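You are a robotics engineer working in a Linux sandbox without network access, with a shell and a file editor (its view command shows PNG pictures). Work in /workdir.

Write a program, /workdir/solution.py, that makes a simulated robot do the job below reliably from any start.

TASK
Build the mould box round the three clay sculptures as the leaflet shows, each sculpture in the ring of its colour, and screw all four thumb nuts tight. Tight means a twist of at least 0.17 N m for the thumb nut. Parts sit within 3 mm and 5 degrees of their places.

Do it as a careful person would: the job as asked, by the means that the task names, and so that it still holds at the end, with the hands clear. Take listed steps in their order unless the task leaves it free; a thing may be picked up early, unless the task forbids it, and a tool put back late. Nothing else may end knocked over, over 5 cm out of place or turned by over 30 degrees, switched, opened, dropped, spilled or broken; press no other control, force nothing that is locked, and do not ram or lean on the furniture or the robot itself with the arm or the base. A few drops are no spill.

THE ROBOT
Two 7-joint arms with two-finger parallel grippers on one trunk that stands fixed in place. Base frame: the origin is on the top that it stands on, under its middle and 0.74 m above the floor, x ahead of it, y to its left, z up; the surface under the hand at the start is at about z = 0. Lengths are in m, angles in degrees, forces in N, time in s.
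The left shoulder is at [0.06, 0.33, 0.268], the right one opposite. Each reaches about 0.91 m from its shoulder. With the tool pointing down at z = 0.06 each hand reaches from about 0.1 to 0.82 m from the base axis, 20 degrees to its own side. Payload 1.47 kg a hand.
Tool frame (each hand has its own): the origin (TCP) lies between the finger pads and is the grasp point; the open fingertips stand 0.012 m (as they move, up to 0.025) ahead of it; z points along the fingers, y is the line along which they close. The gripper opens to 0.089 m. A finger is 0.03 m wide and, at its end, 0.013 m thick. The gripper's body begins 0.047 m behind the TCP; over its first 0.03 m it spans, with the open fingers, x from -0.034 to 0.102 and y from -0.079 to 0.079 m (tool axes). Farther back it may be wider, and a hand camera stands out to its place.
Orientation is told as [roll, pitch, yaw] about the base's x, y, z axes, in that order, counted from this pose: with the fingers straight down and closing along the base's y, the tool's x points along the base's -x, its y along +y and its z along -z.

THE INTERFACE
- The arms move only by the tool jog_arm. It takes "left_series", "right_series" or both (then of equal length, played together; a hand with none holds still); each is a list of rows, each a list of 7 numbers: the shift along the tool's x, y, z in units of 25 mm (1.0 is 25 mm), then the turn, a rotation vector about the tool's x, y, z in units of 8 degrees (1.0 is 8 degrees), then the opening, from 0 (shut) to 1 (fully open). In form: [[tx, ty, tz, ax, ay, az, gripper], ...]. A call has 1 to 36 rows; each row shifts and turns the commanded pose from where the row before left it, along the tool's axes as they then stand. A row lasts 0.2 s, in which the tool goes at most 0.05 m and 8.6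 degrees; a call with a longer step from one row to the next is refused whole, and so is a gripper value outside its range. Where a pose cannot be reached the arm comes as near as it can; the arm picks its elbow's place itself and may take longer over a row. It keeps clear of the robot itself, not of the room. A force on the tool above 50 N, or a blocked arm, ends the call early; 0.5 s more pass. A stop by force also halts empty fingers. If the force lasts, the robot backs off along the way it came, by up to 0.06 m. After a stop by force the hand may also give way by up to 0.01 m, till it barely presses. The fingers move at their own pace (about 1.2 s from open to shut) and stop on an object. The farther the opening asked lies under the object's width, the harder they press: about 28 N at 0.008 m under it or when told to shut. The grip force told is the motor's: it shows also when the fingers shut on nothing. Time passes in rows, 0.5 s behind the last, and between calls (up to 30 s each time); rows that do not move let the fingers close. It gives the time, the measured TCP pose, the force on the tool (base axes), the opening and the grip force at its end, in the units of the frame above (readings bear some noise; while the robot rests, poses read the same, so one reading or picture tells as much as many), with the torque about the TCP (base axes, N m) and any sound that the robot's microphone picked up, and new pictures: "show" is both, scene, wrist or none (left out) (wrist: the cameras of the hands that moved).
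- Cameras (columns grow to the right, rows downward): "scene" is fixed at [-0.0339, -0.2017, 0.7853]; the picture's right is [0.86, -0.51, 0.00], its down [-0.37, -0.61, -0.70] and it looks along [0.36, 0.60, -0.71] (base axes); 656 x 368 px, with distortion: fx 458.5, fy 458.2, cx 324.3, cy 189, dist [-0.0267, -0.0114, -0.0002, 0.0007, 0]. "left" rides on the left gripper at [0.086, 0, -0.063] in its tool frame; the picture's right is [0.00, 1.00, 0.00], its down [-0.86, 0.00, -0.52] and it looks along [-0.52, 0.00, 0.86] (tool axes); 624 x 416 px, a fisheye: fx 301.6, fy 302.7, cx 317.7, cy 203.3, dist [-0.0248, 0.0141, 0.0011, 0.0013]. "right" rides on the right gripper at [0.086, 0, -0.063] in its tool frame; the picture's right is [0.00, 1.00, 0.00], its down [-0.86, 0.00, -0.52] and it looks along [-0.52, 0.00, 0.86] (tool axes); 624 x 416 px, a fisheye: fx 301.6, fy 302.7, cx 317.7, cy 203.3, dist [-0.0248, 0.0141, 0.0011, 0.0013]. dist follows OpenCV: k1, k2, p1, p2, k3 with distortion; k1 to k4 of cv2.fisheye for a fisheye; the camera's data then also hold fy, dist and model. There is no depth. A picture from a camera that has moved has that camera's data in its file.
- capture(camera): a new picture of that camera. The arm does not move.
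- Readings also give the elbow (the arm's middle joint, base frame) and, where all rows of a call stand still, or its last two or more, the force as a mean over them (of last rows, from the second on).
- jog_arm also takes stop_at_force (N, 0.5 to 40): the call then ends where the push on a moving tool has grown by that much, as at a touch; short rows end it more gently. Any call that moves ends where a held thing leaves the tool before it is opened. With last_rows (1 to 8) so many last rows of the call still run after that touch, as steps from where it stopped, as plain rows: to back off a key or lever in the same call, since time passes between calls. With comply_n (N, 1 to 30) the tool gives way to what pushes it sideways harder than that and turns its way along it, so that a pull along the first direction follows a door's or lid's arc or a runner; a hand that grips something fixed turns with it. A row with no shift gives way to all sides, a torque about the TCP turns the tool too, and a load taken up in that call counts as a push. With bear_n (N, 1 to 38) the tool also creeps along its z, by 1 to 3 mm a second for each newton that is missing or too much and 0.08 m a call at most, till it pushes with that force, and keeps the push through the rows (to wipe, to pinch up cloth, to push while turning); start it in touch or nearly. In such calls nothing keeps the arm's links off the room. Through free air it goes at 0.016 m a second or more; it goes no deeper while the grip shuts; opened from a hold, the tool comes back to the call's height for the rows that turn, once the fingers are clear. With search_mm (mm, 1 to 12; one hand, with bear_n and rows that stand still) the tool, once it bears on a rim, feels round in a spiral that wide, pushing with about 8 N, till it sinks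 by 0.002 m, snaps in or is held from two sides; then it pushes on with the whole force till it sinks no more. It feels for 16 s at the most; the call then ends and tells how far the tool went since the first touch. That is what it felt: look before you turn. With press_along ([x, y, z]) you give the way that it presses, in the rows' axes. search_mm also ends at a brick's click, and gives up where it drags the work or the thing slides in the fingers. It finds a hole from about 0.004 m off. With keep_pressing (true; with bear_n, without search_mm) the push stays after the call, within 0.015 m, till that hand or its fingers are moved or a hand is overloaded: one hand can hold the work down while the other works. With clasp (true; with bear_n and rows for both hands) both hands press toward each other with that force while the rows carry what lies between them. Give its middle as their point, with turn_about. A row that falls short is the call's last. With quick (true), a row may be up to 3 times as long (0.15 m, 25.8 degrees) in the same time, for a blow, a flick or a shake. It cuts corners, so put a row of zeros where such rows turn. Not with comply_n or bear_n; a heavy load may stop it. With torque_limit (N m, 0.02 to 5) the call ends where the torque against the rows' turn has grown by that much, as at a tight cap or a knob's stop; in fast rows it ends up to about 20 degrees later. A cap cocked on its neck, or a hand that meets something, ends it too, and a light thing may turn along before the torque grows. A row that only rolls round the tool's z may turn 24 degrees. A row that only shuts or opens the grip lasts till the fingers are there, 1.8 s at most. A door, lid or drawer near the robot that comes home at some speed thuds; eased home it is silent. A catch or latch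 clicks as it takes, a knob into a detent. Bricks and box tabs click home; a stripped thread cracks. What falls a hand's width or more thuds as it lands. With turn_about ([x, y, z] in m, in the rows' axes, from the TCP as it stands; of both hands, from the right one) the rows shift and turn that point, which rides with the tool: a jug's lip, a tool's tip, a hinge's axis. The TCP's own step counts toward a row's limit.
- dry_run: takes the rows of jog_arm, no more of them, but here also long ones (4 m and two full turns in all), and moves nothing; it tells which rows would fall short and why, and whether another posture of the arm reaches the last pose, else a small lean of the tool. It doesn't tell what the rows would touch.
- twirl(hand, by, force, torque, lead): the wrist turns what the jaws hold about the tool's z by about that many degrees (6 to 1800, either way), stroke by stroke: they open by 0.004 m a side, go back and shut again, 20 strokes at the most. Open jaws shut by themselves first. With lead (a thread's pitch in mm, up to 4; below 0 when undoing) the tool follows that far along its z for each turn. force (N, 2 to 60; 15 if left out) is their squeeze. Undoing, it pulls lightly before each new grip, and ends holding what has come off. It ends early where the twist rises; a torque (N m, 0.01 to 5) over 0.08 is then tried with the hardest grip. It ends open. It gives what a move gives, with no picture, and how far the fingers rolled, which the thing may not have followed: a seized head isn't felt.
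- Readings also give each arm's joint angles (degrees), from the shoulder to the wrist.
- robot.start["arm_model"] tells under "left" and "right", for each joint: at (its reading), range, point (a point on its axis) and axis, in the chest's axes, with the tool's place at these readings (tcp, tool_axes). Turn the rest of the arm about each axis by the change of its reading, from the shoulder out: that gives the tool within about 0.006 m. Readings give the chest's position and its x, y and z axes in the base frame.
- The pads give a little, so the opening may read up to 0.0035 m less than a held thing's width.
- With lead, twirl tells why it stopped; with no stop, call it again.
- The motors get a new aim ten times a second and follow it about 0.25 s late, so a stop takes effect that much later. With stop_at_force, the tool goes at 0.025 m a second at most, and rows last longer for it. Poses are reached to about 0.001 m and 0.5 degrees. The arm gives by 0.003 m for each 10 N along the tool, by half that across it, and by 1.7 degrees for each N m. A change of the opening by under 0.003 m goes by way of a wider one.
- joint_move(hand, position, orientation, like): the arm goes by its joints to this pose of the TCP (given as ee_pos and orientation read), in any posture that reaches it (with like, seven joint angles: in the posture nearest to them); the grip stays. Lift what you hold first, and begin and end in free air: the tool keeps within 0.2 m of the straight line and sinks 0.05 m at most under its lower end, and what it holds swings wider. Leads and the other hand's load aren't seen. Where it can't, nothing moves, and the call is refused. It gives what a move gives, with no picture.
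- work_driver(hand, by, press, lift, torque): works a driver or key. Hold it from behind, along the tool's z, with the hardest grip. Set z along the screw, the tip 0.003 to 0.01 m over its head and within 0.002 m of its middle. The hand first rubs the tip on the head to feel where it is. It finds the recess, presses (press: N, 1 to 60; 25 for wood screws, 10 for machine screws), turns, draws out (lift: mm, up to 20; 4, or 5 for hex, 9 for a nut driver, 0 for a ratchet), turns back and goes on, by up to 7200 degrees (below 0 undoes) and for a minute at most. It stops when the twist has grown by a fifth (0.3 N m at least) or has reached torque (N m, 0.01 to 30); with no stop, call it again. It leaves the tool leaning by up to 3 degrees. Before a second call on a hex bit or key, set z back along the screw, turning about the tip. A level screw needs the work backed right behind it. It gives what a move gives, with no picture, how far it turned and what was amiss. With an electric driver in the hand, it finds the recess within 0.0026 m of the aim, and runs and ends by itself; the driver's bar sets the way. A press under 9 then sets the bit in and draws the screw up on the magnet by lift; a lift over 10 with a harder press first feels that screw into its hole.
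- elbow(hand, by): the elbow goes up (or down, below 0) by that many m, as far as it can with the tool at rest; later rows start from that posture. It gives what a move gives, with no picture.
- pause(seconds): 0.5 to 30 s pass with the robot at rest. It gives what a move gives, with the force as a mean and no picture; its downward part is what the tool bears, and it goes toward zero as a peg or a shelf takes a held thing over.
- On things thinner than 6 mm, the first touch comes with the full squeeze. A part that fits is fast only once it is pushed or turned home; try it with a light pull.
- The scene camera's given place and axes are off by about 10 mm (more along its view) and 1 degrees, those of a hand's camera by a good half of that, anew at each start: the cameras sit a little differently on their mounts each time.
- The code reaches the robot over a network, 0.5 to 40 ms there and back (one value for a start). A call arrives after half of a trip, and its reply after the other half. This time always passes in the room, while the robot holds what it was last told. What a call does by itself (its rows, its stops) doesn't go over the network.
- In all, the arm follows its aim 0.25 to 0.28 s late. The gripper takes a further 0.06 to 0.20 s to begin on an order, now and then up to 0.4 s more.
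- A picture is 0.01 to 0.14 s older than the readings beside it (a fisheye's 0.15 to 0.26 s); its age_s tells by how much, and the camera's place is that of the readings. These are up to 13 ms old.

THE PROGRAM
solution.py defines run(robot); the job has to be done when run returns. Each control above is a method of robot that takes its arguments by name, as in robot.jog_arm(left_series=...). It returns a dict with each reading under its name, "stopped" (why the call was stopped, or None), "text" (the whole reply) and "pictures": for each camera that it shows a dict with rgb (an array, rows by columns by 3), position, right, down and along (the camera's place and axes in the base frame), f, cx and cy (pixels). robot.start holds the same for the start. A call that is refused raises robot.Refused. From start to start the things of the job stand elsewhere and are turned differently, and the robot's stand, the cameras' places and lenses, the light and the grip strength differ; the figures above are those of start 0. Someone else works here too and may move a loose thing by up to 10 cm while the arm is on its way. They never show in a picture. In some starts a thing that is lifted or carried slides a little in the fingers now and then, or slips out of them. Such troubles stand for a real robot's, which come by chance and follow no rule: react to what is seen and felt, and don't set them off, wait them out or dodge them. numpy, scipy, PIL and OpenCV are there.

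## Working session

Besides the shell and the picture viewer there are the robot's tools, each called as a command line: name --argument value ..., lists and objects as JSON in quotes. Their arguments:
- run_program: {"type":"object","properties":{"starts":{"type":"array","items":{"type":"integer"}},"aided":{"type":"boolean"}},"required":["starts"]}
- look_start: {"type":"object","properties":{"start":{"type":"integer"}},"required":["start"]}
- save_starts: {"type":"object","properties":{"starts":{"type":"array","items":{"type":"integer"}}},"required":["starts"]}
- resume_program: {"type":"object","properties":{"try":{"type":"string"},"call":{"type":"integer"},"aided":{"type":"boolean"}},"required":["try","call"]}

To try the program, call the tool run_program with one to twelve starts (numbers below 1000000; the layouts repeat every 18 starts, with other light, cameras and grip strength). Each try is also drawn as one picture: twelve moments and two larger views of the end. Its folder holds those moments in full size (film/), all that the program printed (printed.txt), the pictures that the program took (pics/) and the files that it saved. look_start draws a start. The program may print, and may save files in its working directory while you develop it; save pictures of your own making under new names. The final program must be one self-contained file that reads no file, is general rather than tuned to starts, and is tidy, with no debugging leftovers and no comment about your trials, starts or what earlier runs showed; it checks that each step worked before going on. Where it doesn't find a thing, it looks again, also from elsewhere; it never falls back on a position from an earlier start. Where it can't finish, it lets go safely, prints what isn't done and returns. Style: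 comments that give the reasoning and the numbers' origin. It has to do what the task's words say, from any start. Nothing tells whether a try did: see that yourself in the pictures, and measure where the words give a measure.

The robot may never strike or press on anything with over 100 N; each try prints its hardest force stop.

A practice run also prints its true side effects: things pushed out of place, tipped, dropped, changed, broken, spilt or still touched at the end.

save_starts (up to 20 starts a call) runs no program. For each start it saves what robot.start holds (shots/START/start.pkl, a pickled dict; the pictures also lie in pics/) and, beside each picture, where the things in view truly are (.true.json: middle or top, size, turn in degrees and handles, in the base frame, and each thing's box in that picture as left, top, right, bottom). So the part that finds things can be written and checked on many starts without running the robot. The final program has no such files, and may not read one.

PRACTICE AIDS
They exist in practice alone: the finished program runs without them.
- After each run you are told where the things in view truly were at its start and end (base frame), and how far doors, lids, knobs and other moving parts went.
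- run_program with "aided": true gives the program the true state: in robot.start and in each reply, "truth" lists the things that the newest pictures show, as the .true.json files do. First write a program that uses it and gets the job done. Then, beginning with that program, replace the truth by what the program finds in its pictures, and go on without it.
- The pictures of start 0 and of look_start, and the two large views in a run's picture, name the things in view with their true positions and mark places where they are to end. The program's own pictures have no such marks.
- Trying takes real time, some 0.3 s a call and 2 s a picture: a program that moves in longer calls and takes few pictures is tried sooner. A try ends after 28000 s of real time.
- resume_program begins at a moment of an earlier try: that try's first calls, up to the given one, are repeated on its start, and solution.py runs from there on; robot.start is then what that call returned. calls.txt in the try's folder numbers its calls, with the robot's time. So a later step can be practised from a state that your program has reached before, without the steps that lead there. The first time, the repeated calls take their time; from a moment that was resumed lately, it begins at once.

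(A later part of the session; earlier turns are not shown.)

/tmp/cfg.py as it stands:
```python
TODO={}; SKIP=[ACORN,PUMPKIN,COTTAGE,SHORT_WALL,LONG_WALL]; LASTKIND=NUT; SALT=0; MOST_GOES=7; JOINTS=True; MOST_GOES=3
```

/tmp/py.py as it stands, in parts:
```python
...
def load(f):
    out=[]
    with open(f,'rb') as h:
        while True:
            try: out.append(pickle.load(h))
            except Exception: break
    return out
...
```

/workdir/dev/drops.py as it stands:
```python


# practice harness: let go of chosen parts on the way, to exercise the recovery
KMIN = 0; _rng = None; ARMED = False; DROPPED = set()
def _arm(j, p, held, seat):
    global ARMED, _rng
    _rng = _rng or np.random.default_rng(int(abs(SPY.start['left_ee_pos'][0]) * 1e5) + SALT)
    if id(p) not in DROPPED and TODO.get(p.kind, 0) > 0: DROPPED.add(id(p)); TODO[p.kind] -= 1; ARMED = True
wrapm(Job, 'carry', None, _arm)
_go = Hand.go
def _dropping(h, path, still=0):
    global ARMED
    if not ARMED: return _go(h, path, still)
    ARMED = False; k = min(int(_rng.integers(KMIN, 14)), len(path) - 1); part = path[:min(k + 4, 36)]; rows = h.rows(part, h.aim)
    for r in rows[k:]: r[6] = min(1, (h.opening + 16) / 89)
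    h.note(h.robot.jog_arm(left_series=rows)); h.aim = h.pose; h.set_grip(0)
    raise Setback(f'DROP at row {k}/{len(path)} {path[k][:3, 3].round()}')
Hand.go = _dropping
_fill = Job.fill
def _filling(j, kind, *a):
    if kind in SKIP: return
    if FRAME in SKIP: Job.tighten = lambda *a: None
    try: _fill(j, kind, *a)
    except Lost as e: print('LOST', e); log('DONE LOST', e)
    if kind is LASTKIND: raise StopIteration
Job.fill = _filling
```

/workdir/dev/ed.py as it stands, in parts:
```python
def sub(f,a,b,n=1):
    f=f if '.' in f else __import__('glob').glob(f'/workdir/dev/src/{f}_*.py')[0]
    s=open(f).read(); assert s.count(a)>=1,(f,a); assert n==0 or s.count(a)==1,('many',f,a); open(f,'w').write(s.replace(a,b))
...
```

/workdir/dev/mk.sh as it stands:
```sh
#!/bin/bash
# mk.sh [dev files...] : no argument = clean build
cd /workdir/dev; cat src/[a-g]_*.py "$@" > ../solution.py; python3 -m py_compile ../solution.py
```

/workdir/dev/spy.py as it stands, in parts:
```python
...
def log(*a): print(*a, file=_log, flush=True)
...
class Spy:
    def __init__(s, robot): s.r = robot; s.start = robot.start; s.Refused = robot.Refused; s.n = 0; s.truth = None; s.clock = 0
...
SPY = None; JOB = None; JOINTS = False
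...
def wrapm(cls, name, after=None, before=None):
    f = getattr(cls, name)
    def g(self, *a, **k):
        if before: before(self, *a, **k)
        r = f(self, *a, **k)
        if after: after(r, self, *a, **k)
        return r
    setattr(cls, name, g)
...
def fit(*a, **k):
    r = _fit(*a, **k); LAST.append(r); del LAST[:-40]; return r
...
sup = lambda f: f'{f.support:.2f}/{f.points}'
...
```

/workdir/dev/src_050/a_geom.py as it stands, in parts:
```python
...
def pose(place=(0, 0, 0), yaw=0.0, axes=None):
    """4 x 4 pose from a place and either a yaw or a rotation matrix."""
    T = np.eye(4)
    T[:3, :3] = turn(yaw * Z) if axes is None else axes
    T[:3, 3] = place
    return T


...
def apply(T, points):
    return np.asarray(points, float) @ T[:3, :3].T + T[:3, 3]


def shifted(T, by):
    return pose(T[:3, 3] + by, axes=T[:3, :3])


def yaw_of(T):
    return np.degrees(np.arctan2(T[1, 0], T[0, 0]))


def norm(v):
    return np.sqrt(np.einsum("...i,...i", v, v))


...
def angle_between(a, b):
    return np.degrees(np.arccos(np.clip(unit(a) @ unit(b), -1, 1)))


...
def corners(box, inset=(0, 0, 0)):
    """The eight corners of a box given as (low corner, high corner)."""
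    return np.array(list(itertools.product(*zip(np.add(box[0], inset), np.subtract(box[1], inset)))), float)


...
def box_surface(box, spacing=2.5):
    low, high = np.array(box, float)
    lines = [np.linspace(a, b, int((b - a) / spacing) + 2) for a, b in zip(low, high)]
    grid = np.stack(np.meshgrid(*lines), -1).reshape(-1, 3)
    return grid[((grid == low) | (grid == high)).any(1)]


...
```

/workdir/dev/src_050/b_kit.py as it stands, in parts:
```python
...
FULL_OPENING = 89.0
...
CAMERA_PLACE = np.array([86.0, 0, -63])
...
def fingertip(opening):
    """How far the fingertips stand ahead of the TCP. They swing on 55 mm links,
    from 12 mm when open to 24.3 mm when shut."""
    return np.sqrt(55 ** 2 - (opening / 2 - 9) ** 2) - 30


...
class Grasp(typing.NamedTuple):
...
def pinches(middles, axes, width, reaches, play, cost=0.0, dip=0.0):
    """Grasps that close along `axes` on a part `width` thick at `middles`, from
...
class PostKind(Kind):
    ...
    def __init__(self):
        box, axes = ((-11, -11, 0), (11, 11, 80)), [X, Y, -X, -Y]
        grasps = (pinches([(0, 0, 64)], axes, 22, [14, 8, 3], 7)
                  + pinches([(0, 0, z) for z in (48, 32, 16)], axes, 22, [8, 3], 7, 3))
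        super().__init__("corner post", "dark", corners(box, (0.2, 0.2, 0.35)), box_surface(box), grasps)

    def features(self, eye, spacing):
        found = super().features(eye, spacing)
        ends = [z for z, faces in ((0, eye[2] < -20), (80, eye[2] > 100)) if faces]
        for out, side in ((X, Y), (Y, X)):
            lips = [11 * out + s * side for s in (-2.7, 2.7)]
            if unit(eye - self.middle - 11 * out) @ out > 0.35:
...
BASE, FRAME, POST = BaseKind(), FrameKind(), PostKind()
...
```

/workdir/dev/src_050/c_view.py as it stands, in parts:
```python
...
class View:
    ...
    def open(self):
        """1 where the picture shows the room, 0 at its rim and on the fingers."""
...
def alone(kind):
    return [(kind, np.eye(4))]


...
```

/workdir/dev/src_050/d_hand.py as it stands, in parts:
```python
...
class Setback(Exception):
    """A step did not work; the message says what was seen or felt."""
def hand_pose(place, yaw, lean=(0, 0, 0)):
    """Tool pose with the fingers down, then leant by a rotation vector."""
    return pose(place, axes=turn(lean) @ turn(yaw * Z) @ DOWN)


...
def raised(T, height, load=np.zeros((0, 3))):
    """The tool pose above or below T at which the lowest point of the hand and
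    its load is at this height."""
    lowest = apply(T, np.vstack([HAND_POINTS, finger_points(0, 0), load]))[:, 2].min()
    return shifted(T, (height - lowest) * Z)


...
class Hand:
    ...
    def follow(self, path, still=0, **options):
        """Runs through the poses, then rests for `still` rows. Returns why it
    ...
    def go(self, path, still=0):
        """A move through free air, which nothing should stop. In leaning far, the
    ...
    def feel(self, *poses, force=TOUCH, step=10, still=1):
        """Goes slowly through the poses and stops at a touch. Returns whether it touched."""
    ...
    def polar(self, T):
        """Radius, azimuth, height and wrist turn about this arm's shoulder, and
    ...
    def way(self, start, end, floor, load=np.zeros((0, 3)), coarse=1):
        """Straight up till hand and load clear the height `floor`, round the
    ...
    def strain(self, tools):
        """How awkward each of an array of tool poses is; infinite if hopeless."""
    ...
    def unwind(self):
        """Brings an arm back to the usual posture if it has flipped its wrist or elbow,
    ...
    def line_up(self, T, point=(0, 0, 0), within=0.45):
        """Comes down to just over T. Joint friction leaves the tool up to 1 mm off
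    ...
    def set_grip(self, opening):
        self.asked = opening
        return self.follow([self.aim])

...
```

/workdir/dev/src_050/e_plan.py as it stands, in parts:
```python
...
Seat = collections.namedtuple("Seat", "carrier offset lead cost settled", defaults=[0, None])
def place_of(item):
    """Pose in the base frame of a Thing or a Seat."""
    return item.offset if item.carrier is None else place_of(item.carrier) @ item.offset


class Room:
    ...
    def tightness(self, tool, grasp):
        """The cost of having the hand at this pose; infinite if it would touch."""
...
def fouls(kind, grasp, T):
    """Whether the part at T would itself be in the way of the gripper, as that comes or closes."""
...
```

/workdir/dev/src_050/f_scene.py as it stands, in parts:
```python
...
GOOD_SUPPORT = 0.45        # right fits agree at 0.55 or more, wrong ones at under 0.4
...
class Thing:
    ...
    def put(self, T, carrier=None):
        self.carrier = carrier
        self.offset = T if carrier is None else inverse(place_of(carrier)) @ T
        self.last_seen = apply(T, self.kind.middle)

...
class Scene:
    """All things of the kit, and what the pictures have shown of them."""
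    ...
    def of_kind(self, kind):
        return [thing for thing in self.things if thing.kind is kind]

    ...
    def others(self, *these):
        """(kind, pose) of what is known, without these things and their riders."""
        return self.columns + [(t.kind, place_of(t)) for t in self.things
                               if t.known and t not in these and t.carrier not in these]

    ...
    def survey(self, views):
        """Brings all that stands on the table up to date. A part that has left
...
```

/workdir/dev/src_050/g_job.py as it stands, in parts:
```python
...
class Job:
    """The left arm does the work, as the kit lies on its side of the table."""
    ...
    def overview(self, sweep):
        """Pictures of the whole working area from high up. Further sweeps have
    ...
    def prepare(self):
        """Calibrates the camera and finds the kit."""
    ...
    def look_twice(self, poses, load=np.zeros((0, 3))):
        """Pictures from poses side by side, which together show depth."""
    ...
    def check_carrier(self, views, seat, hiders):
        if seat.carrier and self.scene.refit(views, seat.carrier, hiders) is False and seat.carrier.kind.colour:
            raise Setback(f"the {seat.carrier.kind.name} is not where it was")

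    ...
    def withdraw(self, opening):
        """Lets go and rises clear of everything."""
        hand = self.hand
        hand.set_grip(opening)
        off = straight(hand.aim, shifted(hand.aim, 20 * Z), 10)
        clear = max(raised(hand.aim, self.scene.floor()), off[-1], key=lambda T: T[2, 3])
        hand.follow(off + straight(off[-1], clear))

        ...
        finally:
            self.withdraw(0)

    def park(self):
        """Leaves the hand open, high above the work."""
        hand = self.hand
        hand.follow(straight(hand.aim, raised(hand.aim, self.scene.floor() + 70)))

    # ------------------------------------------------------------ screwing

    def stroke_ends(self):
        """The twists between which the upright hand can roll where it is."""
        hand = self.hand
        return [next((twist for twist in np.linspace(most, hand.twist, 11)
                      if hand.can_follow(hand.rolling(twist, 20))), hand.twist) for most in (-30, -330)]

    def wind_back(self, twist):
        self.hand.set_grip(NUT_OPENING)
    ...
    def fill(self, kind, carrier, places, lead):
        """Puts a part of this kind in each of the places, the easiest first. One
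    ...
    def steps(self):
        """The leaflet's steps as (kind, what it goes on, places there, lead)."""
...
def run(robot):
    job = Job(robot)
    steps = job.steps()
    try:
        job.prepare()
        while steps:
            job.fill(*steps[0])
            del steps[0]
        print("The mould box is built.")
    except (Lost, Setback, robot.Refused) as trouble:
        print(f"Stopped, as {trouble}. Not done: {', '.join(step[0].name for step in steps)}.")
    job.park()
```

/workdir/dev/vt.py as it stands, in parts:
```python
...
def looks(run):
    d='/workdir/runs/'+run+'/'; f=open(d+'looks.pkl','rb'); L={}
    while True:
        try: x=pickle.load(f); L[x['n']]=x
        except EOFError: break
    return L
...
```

```bash
cd /workdir/dev; cat > x9.py <<'E'

_f = Job.fill
def _f2(j, kind, carrier, places, lead):
    if kind is not POST: return
    places = [max(places, key=lambda T: j.hand.polar(place_of(carrier) @ T)[0])]
    first = j.scene.of_kind(POST)[0]; ok = Scene.of_kind
    Scene.of_kind = lambda s, k: [first] if k is POST else ok(s, k)
    _f(j, kind, carrier, places, lead)
    h = j.hand; T = place_of(carrier) @ places[0]; top = apply(T, 80 * Z)
    def ts(tag):
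        t = j.robot.r.capture(camera='left').get('truth') or []
        p = [x for x in t if x['name'] == 'corner post' and norm(np.array(x['centre'][:2]) * 1000 - top[:2]) < 9]; b = [x for x in t if 'base' in x['name']]
        log('SKEW', tag, [((x['yaw'] - yaw_of(T)) + 45) % 90 - 45 for x in p], [(x['centre'], x['tilt']) for x in p], [(x['yaw'], x['centre']) for x in b])
    def best(cands): return min(cands, key=lambda P: h.strain(P))
    def disturb(angle):
        G = best([hand_pose(top + (fingertip(22) - 12) * Z, yaw_of(T) + a) for a in range(0, 360, 90)])
        h.asked = 36; h.go(h.way(h.aim, shifted(G, 36 * Z), 120)); h.line_up(G); h.set_grip(0)
        h.follow([h.aim @ pose(yaw=-angle)], still=2); j.withdraw(36); ts(f'disturbed {angle}')
    def wipe(side, slope):
        d = T[:3, 0]; thick = 15 if side else 13
        G = best([hand_pose(top - (11 + thick + 3.5) * d + (fingertip(0) - 3) * Z, yaw_of(T) + a + (0 if side else 90)) for a in (0, 180)])
        h.asked = 0; h.go(h.way(h.aim, shifted(G, 25 * Z), 120), still=3); h.line_up(G, within=0.9)
        start = h.pose; end = shifted(h.aim, 6 * d - slope * 6 * Z)
        t = h.feel(end, force=4, step=0.5 * np.hypot(1, slope), still=2)
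        log('WIPE', side, slope, t, 'went', ((h.pose - start)[:3, 3] @ T[:3, :3]).round(1), 'F', (h.force @ T[:3, :3]).round(1))
        h.follow([shifted(h.aim, -4 * d)]); j.withdraw(0); h.set_grip(60); ts('after')
    for side, slope, angle in ((0, 2.5, 6), (1, 2.5, -6), (0, 0, -6), (0, 2.5, -6), (1, 2.5, 6)):
        disturb(angle); wipe(side, slope)
    raise StopIteration
Job.fill = _f2
E
echo "TODO={}; SKIP=[]; LASTKIND=None; SALT=0; MOST_GOES=7" > /tmp/cfg.py; ./mk.sh spy.py drops.py /tmp/cfg.py x9.py
```

```text
(no output)
```

run_program --starts '[130]' --aided true

```text
start 130: the program ran to its end; ended at 186 s after 135 calls; force stops 0; side effects: none; picture: runs/051_start130/film.png
truly, at the start (base frame, m): mould box base middle [0.318, 0.447, 0.057], turned -93.0 degrees; clay cottage middle [0.17, 0.371, 0.028], turned -121.0 degrees; clay pumpkin middle [0.222, 0.196, 0.017], turned -121.0 degrees; clay acorn middle [0.137, 0.194, 0.019], turned -51.0 degrees; corner post middle [0.416, 0.277, 0.048], turned -88.0 degrees; corner post middle [0.418, 0.225, 0.048], turned -88.0 degrees; corner post middle [0.42, 0.173, 0.048], turned -88.0 degrees; corner post middle [0.422, 0.121, 0.048], turned -88.0 degrees; short wall middle [0.158, 0.68, 0.045], turned -100.0 degrees; short wall middle [0.199, 0.672, 0.045], turned -100.0 degrees; long wall middle [0.24, 0.665, 0.045], turned -100.0 degrees; long wall middle [0.282, 0.658, 0.045], turned -100.0 degrees; clamp frame middle [0.431, 0.701, 0.018], turned -83.0 degrees; pouring funnel middle [0.288, 0.229, 0.039], turned -88.0 degrees; depth pin middle [0.291, 0.149, 0.031], turned -88.0 degrees; thumb nut middle [0.353, 0.28, 0.015], turned -88.0 degrees
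truly, at the end (base frame, m): mould box base middle [0.318, 0.447, 0.057], turned -93.0 degrees; clay cottage middle [0.17, 0.371, 0.028], turned -121.0 degrees; clay pumpkin middle [0.222, 0.196, 0.017], turned -121.0 degrees; clay acorn middle [0.137, 0.194, 0.019], turned -51.0 degrees; corner post middle [0.375, 0.522, 0.054], turned 177.0 degrees; corner post middle [0.418, 0.225, 0.048], turned -88.0 degrees; corner post middle [0.42, 0.173, 0.048], turned -88.0 degrees; corner post middle [0.422, 0.121, 0.048], turned -88.0 degrees; short wall middle [0.158, 0.68, 0.045], turned -100.0 degrees; short wall middle [0.199, 0.672, 0.045], turned -100.0 degrees; long wall middle [0.24, 0.665, 0.045], turned -100.0 degrees; long wall middle [0.282, 0.658, 0.045], turned -100.0 degrees; clamp frame middle [0.431, 0.701, 0.018], turned -83.0 degrees; pouring funnel middle [0.288, 0.229, 0.039], turned -88.0 degrees; depth pin middle [0.291, 0.149, 0.031], turned -88.0 degrees; thumb nut middle [0.353, 0.28, 0.015], turned -88.0 degrees
test over
```

```bash
cd /workdir; cp dev/sol_050.py solution.py; grep -h "SKEW\|WIPE\|SETBACK\|Trace\|Error" runs/051_start130/log.txt
```

```text
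SKEW disturbed 6 [6.097716787489617] [([0.374, 0.522, 0.054], 0)] [(-93.0, [0.318, 0.447, 0.057])]
WIPE 0 2.5 True went [ 3.9 -0.2 -8.9] F [ 0.2 -0.1  0.5]
SKEW after [0.09771678748958834] [([0.374, 0.522, 0.054], 0)] [(-93.0, [0.318, 0.447, 0.057])]
SKEW disturbed -6 [-5.902283212510412] [([0.374, 0.522, 0.054], 0)] [(-93.0, [0.318, 0.447, 0.057])]
WIPE 1 2.5 True went [  3.5   0.5 -10.1] F [-1.5 -0.1 -0.7]
SKEW after [0.09771678748958834] [([0.374, 0.522, 0.054], 0)] [(-93.0, [0.318, 0.447, 0.057])]
SKEW disturbed -6 [-5.902283212510412] [([0.374, 0.522, 0.054], 0)] [(-93.0, [0.318, 0.447, 0.057])]
WIPE 0 0 False went [ 6.3  0.  -0.1] F [-0.   0.1  0. ]
SKEW after [-5.902283212510412] [([0.374, 0.522, 0.054], 0)] [(-93.0, [0.318, 0.447, 0.057])]
SKEW disturbed -6 [-4.902283212510412] [([0.374, 0.522, 0.054], 0)] [(-93.0, [0.318, 0.447, 0.057])]
WIPE 0 2.5 False went [  5.1   1.2 -13.9] F [-2.2 -0.1  0.9]
SKEW after [0.09771678748958834] [([0.374, 0.522, 0.054], 0)] [(-93.0, [0.318, 0.447, 0.057])]
SKEW disturbed 6 [6.097716787489617] [([0.374, 0.522, 0.054], 0)] [(-93.0, [0.318, 0.447, 0.057])]
WIPE 1 2.5 True went [  3.5  -1.  -10.2] F [-1.6  0.1 -0.5]
SKEW after [0.09771678748958834] [([0.375, 0.522, 0.054], 0)] [(-93.0, [0.318, 0.447, 0.057])]
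```

```bash
cd /workdir/dev; sed -n '/^class Thing/,/    def of_kind/p;/    def find/,/    def racked/p' src/f_*.py; cat ed.py; head -40 src/a_*.py; python3 - <<'E'
from py import load
for run in ('031_start61','031_start64','031_start67','028_start27','028_start35','033_start65'):
    L=load(f'/workdir/runs/{run}/looks.pkl'); d={}
    for t in L[-1]['truth']+L[-2]['truth']: d[t['name']]=max(d.get(t['name'],0),t['tilt'])
    print(run,d)
E
```

```text
class Thing:
    """A part or a stand. It moves with its carrier, if it has one; its offset
    is None while its place is not known."""

    def __init__(self, kind, carrier=None, offset=None):
        self.kind, self.carrier, self.offset = kind, carrier, offset
        self.last_seen = None

    @property
    def known(self):
        return self.offset is not None and (self.carrier is None or self.carrier.known)

    @property
    def whereabouts(self):
        """Where its middle is, or last was."""
        return apply(place_of(self), self.kind.middle) if self.known else self.last_seen

    def put(self, T, carrier=None):
        self.carrier = carrier
        self.offset = T if carrier is None else inverse(place_of(carrier)) @ T
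        self.last_seen = apply(T, self.kind.middle)

    def lose(self):
        self.last_seen, self.carrier, self.offset = self.whereabouts, None, None


class Scene:
    """All things of the kit, and what the pictures have shown of them."""

    def __init__(self, columns, wrist):
        self.base, self.tray, self.rack, self.trestle = (Thing(kind) for kind in (BASE, TRAY, RACK, TRESTLE))
        stands = [self.tray, self.rack, self.trestle]
        self.things = [self.base, *stands, Thing(ACORN), Thing(PUMPKIN), Thing(COTTAGE)]
        self.things += [Thing(kind, stand, offset) for stand in stands for kind, offset in stand.kind.holds]
        self.columns = [(COLUMN, pose((*at[:2], 0))) for at in columns]
        self.wrist, self.leaflet = wrist, None
        self.bare, self.strange = None, np.zeros((0, 3))

    def of_kind(self, kind):
    def find(self, views, thing):
        """Searches the whole table for an upright thing with its riders."""
        group, others = self.group(thing), self.others(thing)
        if any(kind.colour for kind, _ in group):
            turns = FRAME.alike if thing.kind in (BASE, TRESTLE) else [np.eye(4)]
            found = best_of(fit(views, group, T @ A, others) for T in Table(views).search(group) for A in turns)
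            if found.support >= GOOD_SUPPORT and found.points >= 40:
                thing.put(found.pose)
                return True
        return False

    def survey(self, views):
        """Brings all that stands on the table up to date. A part that has left
        its place may lie anyhow, and is hunted for when its turn comes."""
        for thing in self.things:
            if thing.carrier is None and (not thing.known or self.refit(views, thing) is False):
                if thing.kind.grasps and thing.last_seen is not None:
                    thing.lose()
                else:
                    self.find(views, thing)
        if self.tray.known and self.leaflet is None:
            posts = apply(place_of(self.tray), [offset[:3, 3] for kind, offset in TRAY.holds if kind is POST])
            self.leaflet = np.array([posts[:, 0].max() + 45, posts[:, 1].mean()])
        # What is neither bare table nor close to a thing of ours is strange.
        spots, room = Table.SPOTS.reshape(-1, 3), self.room()
        self.bare = (Table(views).layer("bare", 0) > 0.6).ravel()
        strange = ~self.bare & (room.grown[2][room.cells(spots)] < 4)
        self.strange = spots[ndimage.binary_opening(strange.reshape(Table.SPOTS.shape[:2]), np.ones((3, 3))).ravel()]

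    def racked(self, part):
def sub(f,a,b,n=1):
    f=f if '.' in f else __import__('glob').glob(f'/workdir/dev/src/{f}_*.py')[0]
    s=open(f).read(); assert s.count(a)>=1,(f,a); assert n==0 or s.count(a)==1,('many',f,a); open(f,'w').write(s.replace(a,b))
def between(f,a,b,new):
    f=f if '.' in f else __import__('glob').glob(f'/workdir/dev/src/{f}_*.py')[0]
    s=open(f).read(); i=s.index(a); j=s.index(b,i) if b else len(s); open(f,'w').write(s[:i]+new+s[j:])
"""Builds the mould box round the three clay sculptures, in the leaflet's order.

The left hand's camera is calibrated on the base, and each part is found by fitting
its known shape to the pictures. For each part a grasp is planned over a height map
of the table; the part is looked at again in the fingers, lowered by touch, and seen
to sit before the next is begun. Whatever has moved or fallen is looked for anew,
and is gripped afresh, shoved into the open or righted by the right hand as needed.

Lengths are in mm, angles in degrees and forces in N. Poses are 4 x 4 matrices in
the base frame unless said otherwise. Costs only rank the choices: one is about as
bad as six degrees of leaning the hand.
"""

import collections
import contextlib
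import functools
import heapq
import itertools
import statistics
import typing

import cv2
import numpy as np
from scipy import fft, ndimage
from scipy.spatial.transform import Rotation

X, Y, Z = np.eye(3)


# ---------------------------------------------------------------- geometry

def turn(vector):
    """Rotation matrix of a rotation vector in degrees."""
    return cv2.Rodrigues(np.radians(np.asarray(vector, float)))[0]


def turn_vector(matrix):
    return Rotation.from_matrix(matrix).as_rotvec(degrees=True)


031_start61 {'mould box base': 0, 'clay cottage': 0, 'clay pumpkin': 0, 'clay acorn': 0, 'corner post': 0, 'short wall': 0, 'long wall': 0, 'clamp frame': 0, 'pouring funnel': 0, 'depth pin': 0, 'thumb nut': 0}
031_start64 {'mould box base': 0, 'clay cottage': 0, 'clay pumpkin': 0, 'clay acorn': 0, 'corner post': 0, 'short wall': 0, 'long wall': 0, 'clamp frame': 0, 'pouring funnel': 0, 'depth pin': 0, 'thumb nut': 0}
031_start67 {'mould box base': 0, 'clay cottage': 0, 'clay pumpkin': 0, 'clay acorn': 0, 'corner post': 0, 'short wall': 0, 'long wall': 0, 'clamp frame': 0, 'pouring funnel': 0, 'depth pin': 0, 'thumb nut': 0}
028_start27 {'mould box base': 0, 'clay cottage': 0, 'clay pumpkin': 0, 'clay acorn': 0, 'corner post': 0, 'short wall': 0, 'long wall': 0, 'clamp frame': 0, 'pouring funnel': 0, 'depth pin': 0, 'thumb nut': 0}
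028_start35 {'mould box base': 0, 'clay cottage': 0, 'clay pumpkin': 0, 'clay acorn': 0, 'corner post': 0, 'short wall': 0, 'long wall': 0, 'clamp frame': 0, 'pouring funnel': 0, 'depth pin': 0, 'thumb nut': 0}
033_start65 {'mould box base': 0, 'clay cottage': 0, 'clay pumpkin': 0, 'clay acorn': 0, 'corner post': 0, 'short wall': 180, 'long wall': 180, 'clamp frame': 0, 'pouring funnel': 0, 'depth pin': 0, 'thumb nut': 0}
```

```bash
cd /workdir/dev; python3 - <<'E'
from ed import *
sub('a','''to sit before the next is begun. Whatever has moved or fallen is looked for anew,
and is gripped afresh, shoved into the open or righted by the right hand as needed.
''','''to sit before the next is begun. Whatever has moved or fallen is looked for anew,
and is gripped afresh, shoved into the open or righted by the right hand as needed.
Posts that the walls have turned are squared before the frame goes on.
''')
sub('b','''        super().__init__("corner post", "dark", corners(box, (0.2, 0.2, 0.35)), box_surface(box), grasps)
''','''        super().__init__("corner post", "dark", corners(box, (0.2, 0.2, 0.35)), box_surface(box), grasps)
        # The shut fingertips 3 mm down an outer face and 3.5 mm off it, with their side or back toward it.
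        self.wipes = [grasp._replace(tool=grasp.tool @ pose(yaw=yaw))
                      for out, (yaw, half, cost) in itertools.product((-X, -Y), ((90, 15, 0), (0, 13, 1)))
                      for grasp in pinches([(11 + 3.5 + half) * out + 84 * Z], [out, -out], 0, [7], 0, cost)
                      if angle_between(grasp.tool[:3, 2], -Z) < 35]
''')
sub('g','''    # ------------------------------------------------------------ screwing
''','''    # ------------------------------------------------------------ squaring the posts

    def skew(self, post, attempt):
        """How many degrees the post stands turned. From right above, that shows to within one."""
        hand, scene = self.hand, self.scene
        room, spot = scene.room(post), (*place_of(post)[:2, 3], scene.floor() + fingertip(0))
        tools = [hand_pose(spot, yaw) @ pose((15 - CAMERA_PLACE[0]) * X) for yaw in range(10 * attempt, 360, 30)]
        tools.sort(key=lambda tool: hand.strain(tool) + room.tightness(tool, Grasp(None, 0, FULL_OPENING)))
        hand.unwind()
        views = self.look_twice(tools[:2])
        self.check_carrier(views, post, [])
        found = fit(views, alone(POST), place_of(post), scene.others(post), (1, 1, 0, 0, 0, 6), (4, 3, 2))
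        if found.points < 20 or found.support < GOOD_SUPPORT:
            raise Setback("it is not seen from above")
        return angle_between(found.pose[:3, 0], place_of(post)[:3, 0])

    def wipe(self, post):
        """Turns the post square by bearing on an outer face with the shut fingers. They
        slide down as they close in, lest friction hold the post askew."""
        hand, floor = self.hand, self.scene.floor()
        post.put(min((place_of(post) @ A for A in POST.same), key=tilt_of), post.carrier)
        plan = self.plan(post, POST.wipes, [Seat(None, place_of(post), 0)], self.scene.room(post))
        if not plan:
            raise Setback("there is no room to square it")
        tool, inward = place_of(post) @ plan.grasp.tool, place_of(post)[:3, plan.grasp.tool[:2, 3].argmin()]
        self.blocked.append(tool)
        hand.set_grip(0)
        hand.go(hand.way(hand.aim, raised(tool, floor), floor), still=4)
        try:
            if hand.line_up(tool, within=0.9):
                hand.feel(shifted(hand.aim, 7 * inward - 17 * Z), force=4, step=1.3, still=2)
                hand.follow([shifted(hand.aim, -4 * inward)])
        finally:
            self.withdraw(0)

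    def square_posts(self):
        """A wall that goes in under 1 mm off its line turns its posts by up to 6 degrees, and 5
        are allowed. Goes round the posts till all are seen square; returns whether they are."""
        unsure, self.blocked = False, []
        for attempt in range(4):
            square = True
            for post in self.scene.of_kind(POST):
                try:
                    if unsure:
                        unsure = False
                        self.scene.survey(self.overview(0))
                    if self.skew(post, attempt) > 2 + attempt / 2:
                        square = False
                        self.wipe(post)
                except Setback as setback:
                    print(f"{POST.name}: {setback}")
                    square, unsure = False, True
            if square:
                return True
        return False

    # ------------------------------------------------------------ screwing
''')
sub('g','''    steps = job.steps()
    try:
        job.prepare()
        while steps:
            job.fill(*steps[0])
            del steps[0]
        print("The mould box is built.")
''','''    steps, square = job.steps(), True
    try:
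        job.prepare()
        while steps:
            if steps[0][0] is FRAME:
                square = job.square_posts()
            job.fill(*steps[0])
            del steps[0]
        print("The mould box is built." if square else "All parts are on. Not done: squaring the corner posts.")
''')
E
cat > x10.py <<'E'

def _skewed(r, j, post, attempt):
    T = place_of(post); m = apply(T, POST.middle)
    p = [x for x in SPY.truth or [] if x['name'] == 'corner post' and norm(np.array(x['centre']) * 1000 - m) < 9]; b = [x['yaw'] for x in SPY.truth or [] if 'base' in x['name']]
    log('SKEW', attempt, j.hand.polar(T)[:2].round(), round(r, 1), sup(LAST[-1]), 'true', [round((x['yaw'] - yaw_of(place_of(j.scene.base)) + 45) % 90 - 45, 1) for x in p], b, round(yaw_of(place_of(j.scene.base)), 1), j.hand.polar(j.hand.aim)[:4].round())
wrapm(Job, 'skew', _skewed)
_sk = Job.skew
Job.skew = lambda j, post, attempt: _sk(j, post, attempt) + 9 * (attempt == 0)
wrapm(Job, 'wipe', lambda r, j, p: log('WIPED', j.hand.polar(j.blocked[-1]).round()))
def _stop(r, j): log('SQUARE', r); raise StopIteration
wrapm(Job, 'square_posts', _stop)
E
echo "TODO={}; SKIP=[ACORN,PUMPKIN,COTTAGE]; LASTKIND=None; SALT=0; MOST_GOES=7" > /tmp/cfg.py; ./mk.sh spy.py drops.py /tmp/cfg.py x10.py
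python3 - <<'E'
from vt import *
print(len(POST.wipes)); 
for g in POST.wipes[:12]: print(g.cost,g.tool[:3,3],g.tool[:3,2],g.tool[:3,0],g.tool[:2,3].argmin(),fouls(POST,g,np.eye(4)))
print(set((int(g.tool[:2,3].argmin())) for g in POST.wipes[:len(POST.wipes)//2]))
x=looks('031_start67'); n=max(k for k in x if k<=408); x=x[n]
rd=pickle.load(open('/workdir/shots/13/start.pkl','rb'))
class R:
    start=rd
    def dry_run(s,**k): return {'text':'ok'}
j=Job(R()); sc=j.scene
for t,(name,T,c) in zip(sc.things,x['things']):
    t.carrier=t.offset=None
    if T is not None: t.put(np.array(T))
sc.leaflet=np.array([500,200.])
for dx in (0,-40,-70):
  for t,(name,T,c) in zip(sc.things,x['things']):
    if T is not None and (c=='base' or name=='base'): t.put(shifted(T,dx*X))
  for p in sc.of_kind(POST):
    t0=time.time(); pl=j.plan(p,POST.wipes,[Seat(None,place_of(p),0)],sc.room(p))
    print(j.hand.polar(place_of(p))[:2].round(),pl and (round(pl.cost,1),pl.grasp.cost,j.hand.polar(place_of(p)@pl.grasp.tool).round()),round(time.time()-t0,1))
E
awk 'length>120' src/*.py
```

```text
72
0 [-29.5    0.   101.26] [ 0.  0. -1.] [-1. -0.  0.] 0 False
0 [-29.5    2.25 101.11] [ 0.   -0.13 -0.99] [-1. -0.  0.] 0 False
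0 [-29.5    4.47 100.67] [ 0.   -0.26 -0.97] [-1. -0.  0.] 0 False
0 [-29.5    6.6   99.94] [ 0.   -0.38 -0.92] [-1. -0.  0.] 0 False
0 [-29.5    8.63  98.95] [ 0.   -0.5  -0.87] [-1. -0.  0.] 0 False
0 [-29.5   -8.63  98.95] [ 0.    0.5  -0.87] [-1. -0. -0.] 0 False
0 [-29.5   -6.6   99.94] [ 0.    0.38 -0.92] [-1. -0. -0.] 0 False
0 [-29.5   -4.47 100.67] [ 0.    0.26 -0.97] [-1. -0. -0.] 0 False
0 [-29.5   -2.25 101.11] [ 0.    0.13 -0.99] [-1. -0. -0.] 0 False
0 [-29.5    0.   101.26] [ 0.  0. -1.] [1. 0. 0.] 0 False
0 [-29.5   -2.25 101.11] [ 0.    0.13 -0.99] [1. 0. 0.] 0 False
0 [-29.5   -4.47 100.67] [ 0.    0.26 -0.97] [1. 0. 0.] 0 False
{0}
[414. -60.] (np.float64(2.7), 0, array([ 439.,  -62.,  115., -213.,    0.,    0.,    0.])) 0.1
[301. -42.] (np.float64(2.9), 0, array([ 278.,  -46.,  115., -139.,    0.,    0.,    0.])) 0.1
[389. -33.] (np.float64(2.6), 0, array([ 415.,  -31.,  115., -154.,    0.,    0.,    0.])) 0.1
[482. -49.] (np.float64(2.9), 0, array([ 503.,  -47.,  115., -138.,    0.,    0.,    0.])) 0.1
[396. -65.] (np.float64(2.6), 0, array([ 421.,  -67.,  115., -208.,    0.,    0.,    0.])) 0.1
[273. -48.] (np.float64(3.1), 0, array([ 252.,  -52.,  115., -133.,    0.,    0.,    0.])) 0.1
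[356. -36.] (np.float64(2.6), 0, array([ 381.,  -34.,  115., -151.,    0.,    0.,    0.])) 0.1
[457. -53.] (np.float64(2.9), 0, array([ 479.,  -55.,  115., -219.,    0.,    0.,    0.])) 0.1
[384. -69.] (np.float64(2.5), 0, array([ 410.,  -70.,  115., -204.,    0.,    0.,    0.])) 0.1
[253. -53.] (np.float64(3.0), 0, array([ 232.,  -48.,  115., -227.,    0.,    0.,    0.])) 0.1
[332. -39.] (np.float64(2.7), 0, array([ 357.,  -37.,  115., -148.,    0.,    0.,    0.])) 0.1
[439. -56.] (np.float64(2.8), 0, array([ 463.,  -58.,  115., -216.,    0.,    0.,    0.])) 0.1
```

run_program --starts '[131,129]' --aided true

```text
start 131: the program ran to its end; ended at 445 s after 319 calls; force stops 0; side effects: none; picture: runs/052_start131/film.png
truly, at the start (base frame, m): mould box base middle [0.252, 0.437, 0.057], turned -105.0 degrees; clay cottage middle [0.137, 0.259, 0.028], turned -84.0 degrees; clay pumpkin middle [0.152, 0.192, 0.017], turned -91.0 degrees; clay acorn middle [0.075, 0.194, 0.019], turned -102.0 degrees; corner post middle [0.407, 0.277, 0.048], turned -86.0 degrees; corner post middle [0.411, 0.225, 0.048], turned -86.0 degrees; corner post middle [0.414, 0.173, 0.048], turned -86.0 degrees; corner post middle [0.418, 0.122, 0.048], turned -86.0 degrees; short wall middle [0.125, 0.672, 0.045], turned -73.0 degrees; short wall middle [0.165, 0.684, 0.045], turned -73.0 degrees; long wall middle [0.205, 0.696, 0.045], turned -73.0 degrees; long wall middle [0.246, 0.709, 0.045], turned -73.0 degrees; clamp frame middle [0.434, 0.708, 0.018], turned -57.0 degrees; pouring funnel middle [0.281, 0.225, 0.039], turned -86.0 degrees; depth pin middle [0.286, 0.145, 0.031], turned -86.0 degrees; thumb nut middle [0.344, 0.279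, 0.015], turned -86.0 degrees
truly, at the end (base frame, m): mould box base middle [0.252, 0.437, 0.057], turned -105.0 degrees; clay cottage middle [0.137, 0.259, 0.028], turned -84.0 degrees; clay pumpkin middle [0.152, 0.192, 0.017], turned -91.0 degrees; clay acorn middle [0.075, 0.194, 0.019], turned -102.0 degrees; corner post middle [0.222, 0.525, 0.054], turned -104.0 degrees; corner post middle [0.323, 0.499, 0.054], turned 165.0 degrees; corner post middle [0.183, 0.374, 0.054], turned -14.0 degrees; corner post middle [0.283, 0.348, 0.054], turned 76.0 degrees; short wall middle [0.272, 0.512, 0.054], turned 165.0 degrees; short wall middle [0.233, 0.361, 0.054], turned 165.0 degrees; long wall middle [0.303, 0.423, 0.054], turned -105.0 degrees; long wall middle [0.202, 0.449, 0.054], turned -104.0 degrees; clamp frame middle [0.434, 0.708, 0.018], turned -57.0 degrees; pouring funnel middle [0.281, 0.225, 0.039], turned -86.0 degrees; depth pin middle [0.286, 0.145, 0.031], turned -86.0 degrees; thumb nut middle [0.344, 0.279, 0.015], turned -86.0 degrees
test over

start 129: the program ran to its end; ended at 660 s after 443 calls; force stops 0; side effects: none; picture: runs/052_start129/film.png
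truly, at the start (base frame, m): mould box base middle [0.292, 0.422, 0.057], turned -87.0 degrees; clay cottage middle [0.151, 0.262, 0.028], turned -56.0 degrees; clay pumpkin middle [0.167, 0.185, 0.017], turned -62.0 degrees; clay acorn middle [0.215, 0.117, 0.019], turned -77.0 degrees; corner post middle [0.413, 0.268, 0.048], turned -90.0 degrees; corner post middle [0.413, 0.216, 0.048], turned -90.0 degrees; corner post middle [0.413, 0.164, 0.048], turned -90.0 degrees; corner post middle [0.413, 0.112, 0.048], turned -90.0 degrees; short wall middle [0.175, 0.644, 0.045], turned -69.0 degrees; short wall middle [0.215, 0.659, 0.045], turned -69.0 degrees; long wall middle [0.254, 0.674, 0.045], turned -69.0 degrees; long wall middle [0.293, 0.689, 0.045], turned -69.0 degrees; clamp frame middle [0.456, 0.671, 0.018], turned -84.0 degrees; pouring funnel middle [0.283, 0.225, 0.039], turned -90.0 degrees; depth pin middle [0.283, 0.145, 0.031], turned -90.0 degrees; thumb nut middle [0.35, 0.274, 0.015], turned -90.0 degrees
truly, at the end (base frame, m): mould box base middle [0.292, 0.422, 0.057], turned -87.0 degrees; clay cottage middle [0.151, 0.262, 0.028], turned -56.0 degrees; clay pumpkin middle [0.167, 0.185, 0.017], turned -62.0 degrees; clay acorn middle [0.215, 0.117, 0.019], turned -77.0 degrees; corner post middle [0.236, 0.497, 0.054], turned -87.0 degrees; corner post middle [0.34, 0.502, 0.054], turned -177.0 degrees; corner post middle [0.243, 0.342, 0.054], turned 93.0 degrees; corner post middle [0.347, 0.347, 0.054], turned 93.0 degrees; short wall middle [0.295, 0.344, 0.054], turned -177.0 degrees; short wall middle [0.288, 0.5, 0.054], turned -177.0 degrees; long wall middle [0.344, 0.425, 0.054], turned -87.0 degrees; long wall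 middle [0.239, 0.42, 0.054], turned -87.0 degrees; clamp frame middle [0.456, 0.671, 0.018], turned -84.0 degrees; pouring funnel middle [0.274, 0.228, 0.039], turned -90.0 degrees; depth pin middle [0.274, 0.148, 0.031], turned -90.0 degrees; thumb nut middle [0.341, 0.277, 0.015], turned -90.0 degrees
corner post: stopped in row 15 (left hand): the held thing left the tool; the commanded pose is now the measured one
corner post: the fingers touched something above the corner post
corner post: the fingers touched something above the corner post
test over
```

```bash
cd /workdir; cp dev/sol_050.py solution.py; for r in runs/052_*; do echo $r; grep -h "SKEW\|WIPE\|SETBACK\|Trace\|Error\|SQUARE" $r/log.txt; done; awk '/SKEW/{f=1} f' runs/052_start131/log.txt | grep "stop_a=4\|SKEW" | cut -c1-220
```

```text
runs/052_start129
SETBACK stopped in row 15 (left hand): the held thing left the tool; the commanded pose is now the measured one
SETBACK the fingers touched something above the corner post
SETBACK the fingers touched something above the corner post
SKEW 0 [244.  44.] 1.5 0.61/268 true [-1.7] [-87.0] -87.3 [ 177.   37.  154. -157.]
WIPED [ 264.   48.  115. -136.    0.    0.    0.]
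SKEW 0 [329.  32.] 1.1 0.64/278 true [1.3] [-87.0] -87.3 [ 269.   24.  154. -144.]
WIPED [ 355.   29.  115. -207.    0.    0.    0.]
SKEW 0 [184.   4.] 2.2 0.69/267 true [2.3] [-87.0] -87.3 [ 202.   24.  154. -294.]
WIPED [ 188.   -5.  115. -173.   -1.    7.    0.]
SKEW 0 [288.   3.] 2.3 0.66/278 true [-1.8] [-87.0] -87.2 [ 227.   -5.  154. -145.]
WIPED [ 318.    3.  115. -181.    0.    0.    0.]
SKEW 1 [243.  44.] 0.2 0.67/261 true [0.2] [-87.0] -87.2 [ 183.   34.  154. -144.]
SKEW 1 [329.  32.] 0.2 0.63/278 true [0.5] [-87.0] -87.5 [ 264.   37.  154. -207.]
SKEW 1 [184.   4.] 0.3 0.70/266 true [0.3] [-87.0] -87.3 [204. -16. 154. -64.]
SKEW 1 [288.   3.] 0.1 0.68/278 true [0.5] [-87.0] -87.5 [ 225.   11.  154. -211.]
SQUARE True
runs/052_start131
SKEW 0 [254.  50.] 0.1 0.86/190 true [-0.6] [-105.0] -104.4 [ 189.   58.  154. -208.]
WIPED [ 281.   53.  115. -157.    0.    0.    0.]
SKEW 0 [313.  33.] 2.0 0.88/190 true [1.5] [-105.0] -104.5 [ 252.   25.  154. -145.]
WIPED [ 335.   36.  115. -141.    0.    0.    0.]
SKEW 0 [131.  20.] 0.2 0.81/190 true [-0.5] [-105.0] -104.5 [ 169.   43.  154. -313.]
WIPED [ 124.    7.  114. -202.    8.   21.    0.]
SKEW 0 [224.   5.] 2.0 0.87/252 true [-2.4] [-105.0] -104.6 [ 163.   -6.  154. -144.]
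WIPED [ 252.    2.  115. -197.    0.    0.    0.]
SKEW 1 [254.  50.] 0.1 0.65/264 true [0.5] [-105.0] -104.5 [ 189.   43.  154. -153.]
SKEW 1 [313.  33.] 0.0 0.81/264 true [-0.5] [-105.0] -104.5 [ 249.   39.  154. -209.]
SKEW 1 [131.  20.] 0.7 0.67/264 true [0.7] [-105.0] -104.7 [ 184.   37.  154. -327.]
SKEW 1 [224.   5.] 0.0 0.86/252 true [0.5] [-105.0] -104.5 [ 162.   15.  154. -215.]
SQUARE True
SKEW 0 [254.  50.] 0.1 0.86/190 true [-0.6] [-105.0] -104.4 [ 189.   58.  154. -208.]
  #243 354s jog_a L17 stop_a=4 p[228.7 549.6 113.6] o[   0.1   -0.1 -104.4] F[0.2 0.3 0.3] T-0.02 w0.0 J  STOP row 13 : force 
SKEW 0 [313.  33.] 2.0 0.88/190 true [1.5] [-105.0] -104.5 [ 252.   25.  154. -145.]
  #258 371s jog_a L17 stop_a=4 p[330.3 523.4 108.8] o[   0.1    0.1 -104.7] F[-0.1  1.   0.7] T-0.01 w0.0 J  STOP row 15 : force 
SKEW 0 [131.  20.] 0.2 0.81/190 true [-0.5] [-105.0] -104.5 [ 169.   43.  154. -313.]
  #275 395s jog_a L17 stop_a=4 p[184.4 350.9 110.8] o[ -0.1 -22.8 165.6] F[-1.  -1.9 -0.2] T0.01 w0.0 J  STOP row 15 : force 
SKEW 0 [224.   5.] 2.0 0.87/252 true [-2.4] [-105.0] -104.6 [ 163.   -6.  154. -144.]
  #292 414s jog_a L17 stop_a=4 p[308.2 342.8 106.8] o[  0.2   0.2 165.5] F[ 1.2 -0.2  1. ] T0.0 w0.0 J  STOP row 16 : force 
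SKEW 1 [254.  50.] 0.1 0.65/264 true [0.5] [-105.0] -104.5 [ 189.   43.  154. -153.]
SKEW 1 [313.  33.] 0.0 0.81/264 true [-0.5] [-105.0] -104.5 [ 249.   39.  154. -209.]
SKEW 1 [131.  20.] 0.7 0.67/264 true [0.7] [-105.0] -104.7 [ 184.   37.  154. -327.]
SKEW 1 [224.   5.] 0.0 0.86/252 true [0.5] [-105.0] -104.5 [ 162.   15.  154. -215.]
```

```bash
cd /workdir/dev; ./mk.sh; cp ../solution.py sol_053.py; cp -r src src_053; grep -n "open(\|pickle\|truth\|SPY\|log(" ../solution.py | grep -v "np.log\|def open\|\.open" ; awk 'length>120' ../solution.py | wc -l; tail -18 ../solution.py
```

```text
546:# How much a pixel is of each colour, from a = log(R/G), b = log(B/G) and
547:# v = log(R), all relative to the table top. The limits lie midway between each
0
                (FUNNEL, frame, [pose((*FUNNEL_HOLE, 8 - STEM))], STEM),
                (PIN, frame, [pose((*PIN_HOLE, 8 - STEM))], STEM)]


def run(robot):
    job = Job(robot)
    steps, square = job.steps(), True
    try:
        job.prepare()
        while steps:
            if steps[0][0] is FRAME:
                square = job.square_posts()
            job.fill(*steps[0])
            del steps[0]
        print("The mould box is built." if square else "All parts are on. Not done: squaring the corner posts.")
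    except (Lost, Setback, robot.Refused) as trouble:
        print(f"Stopped, as {trouble}. Not done: {', '.join(step[0].name for step in steps)}.")
    job.park()
```

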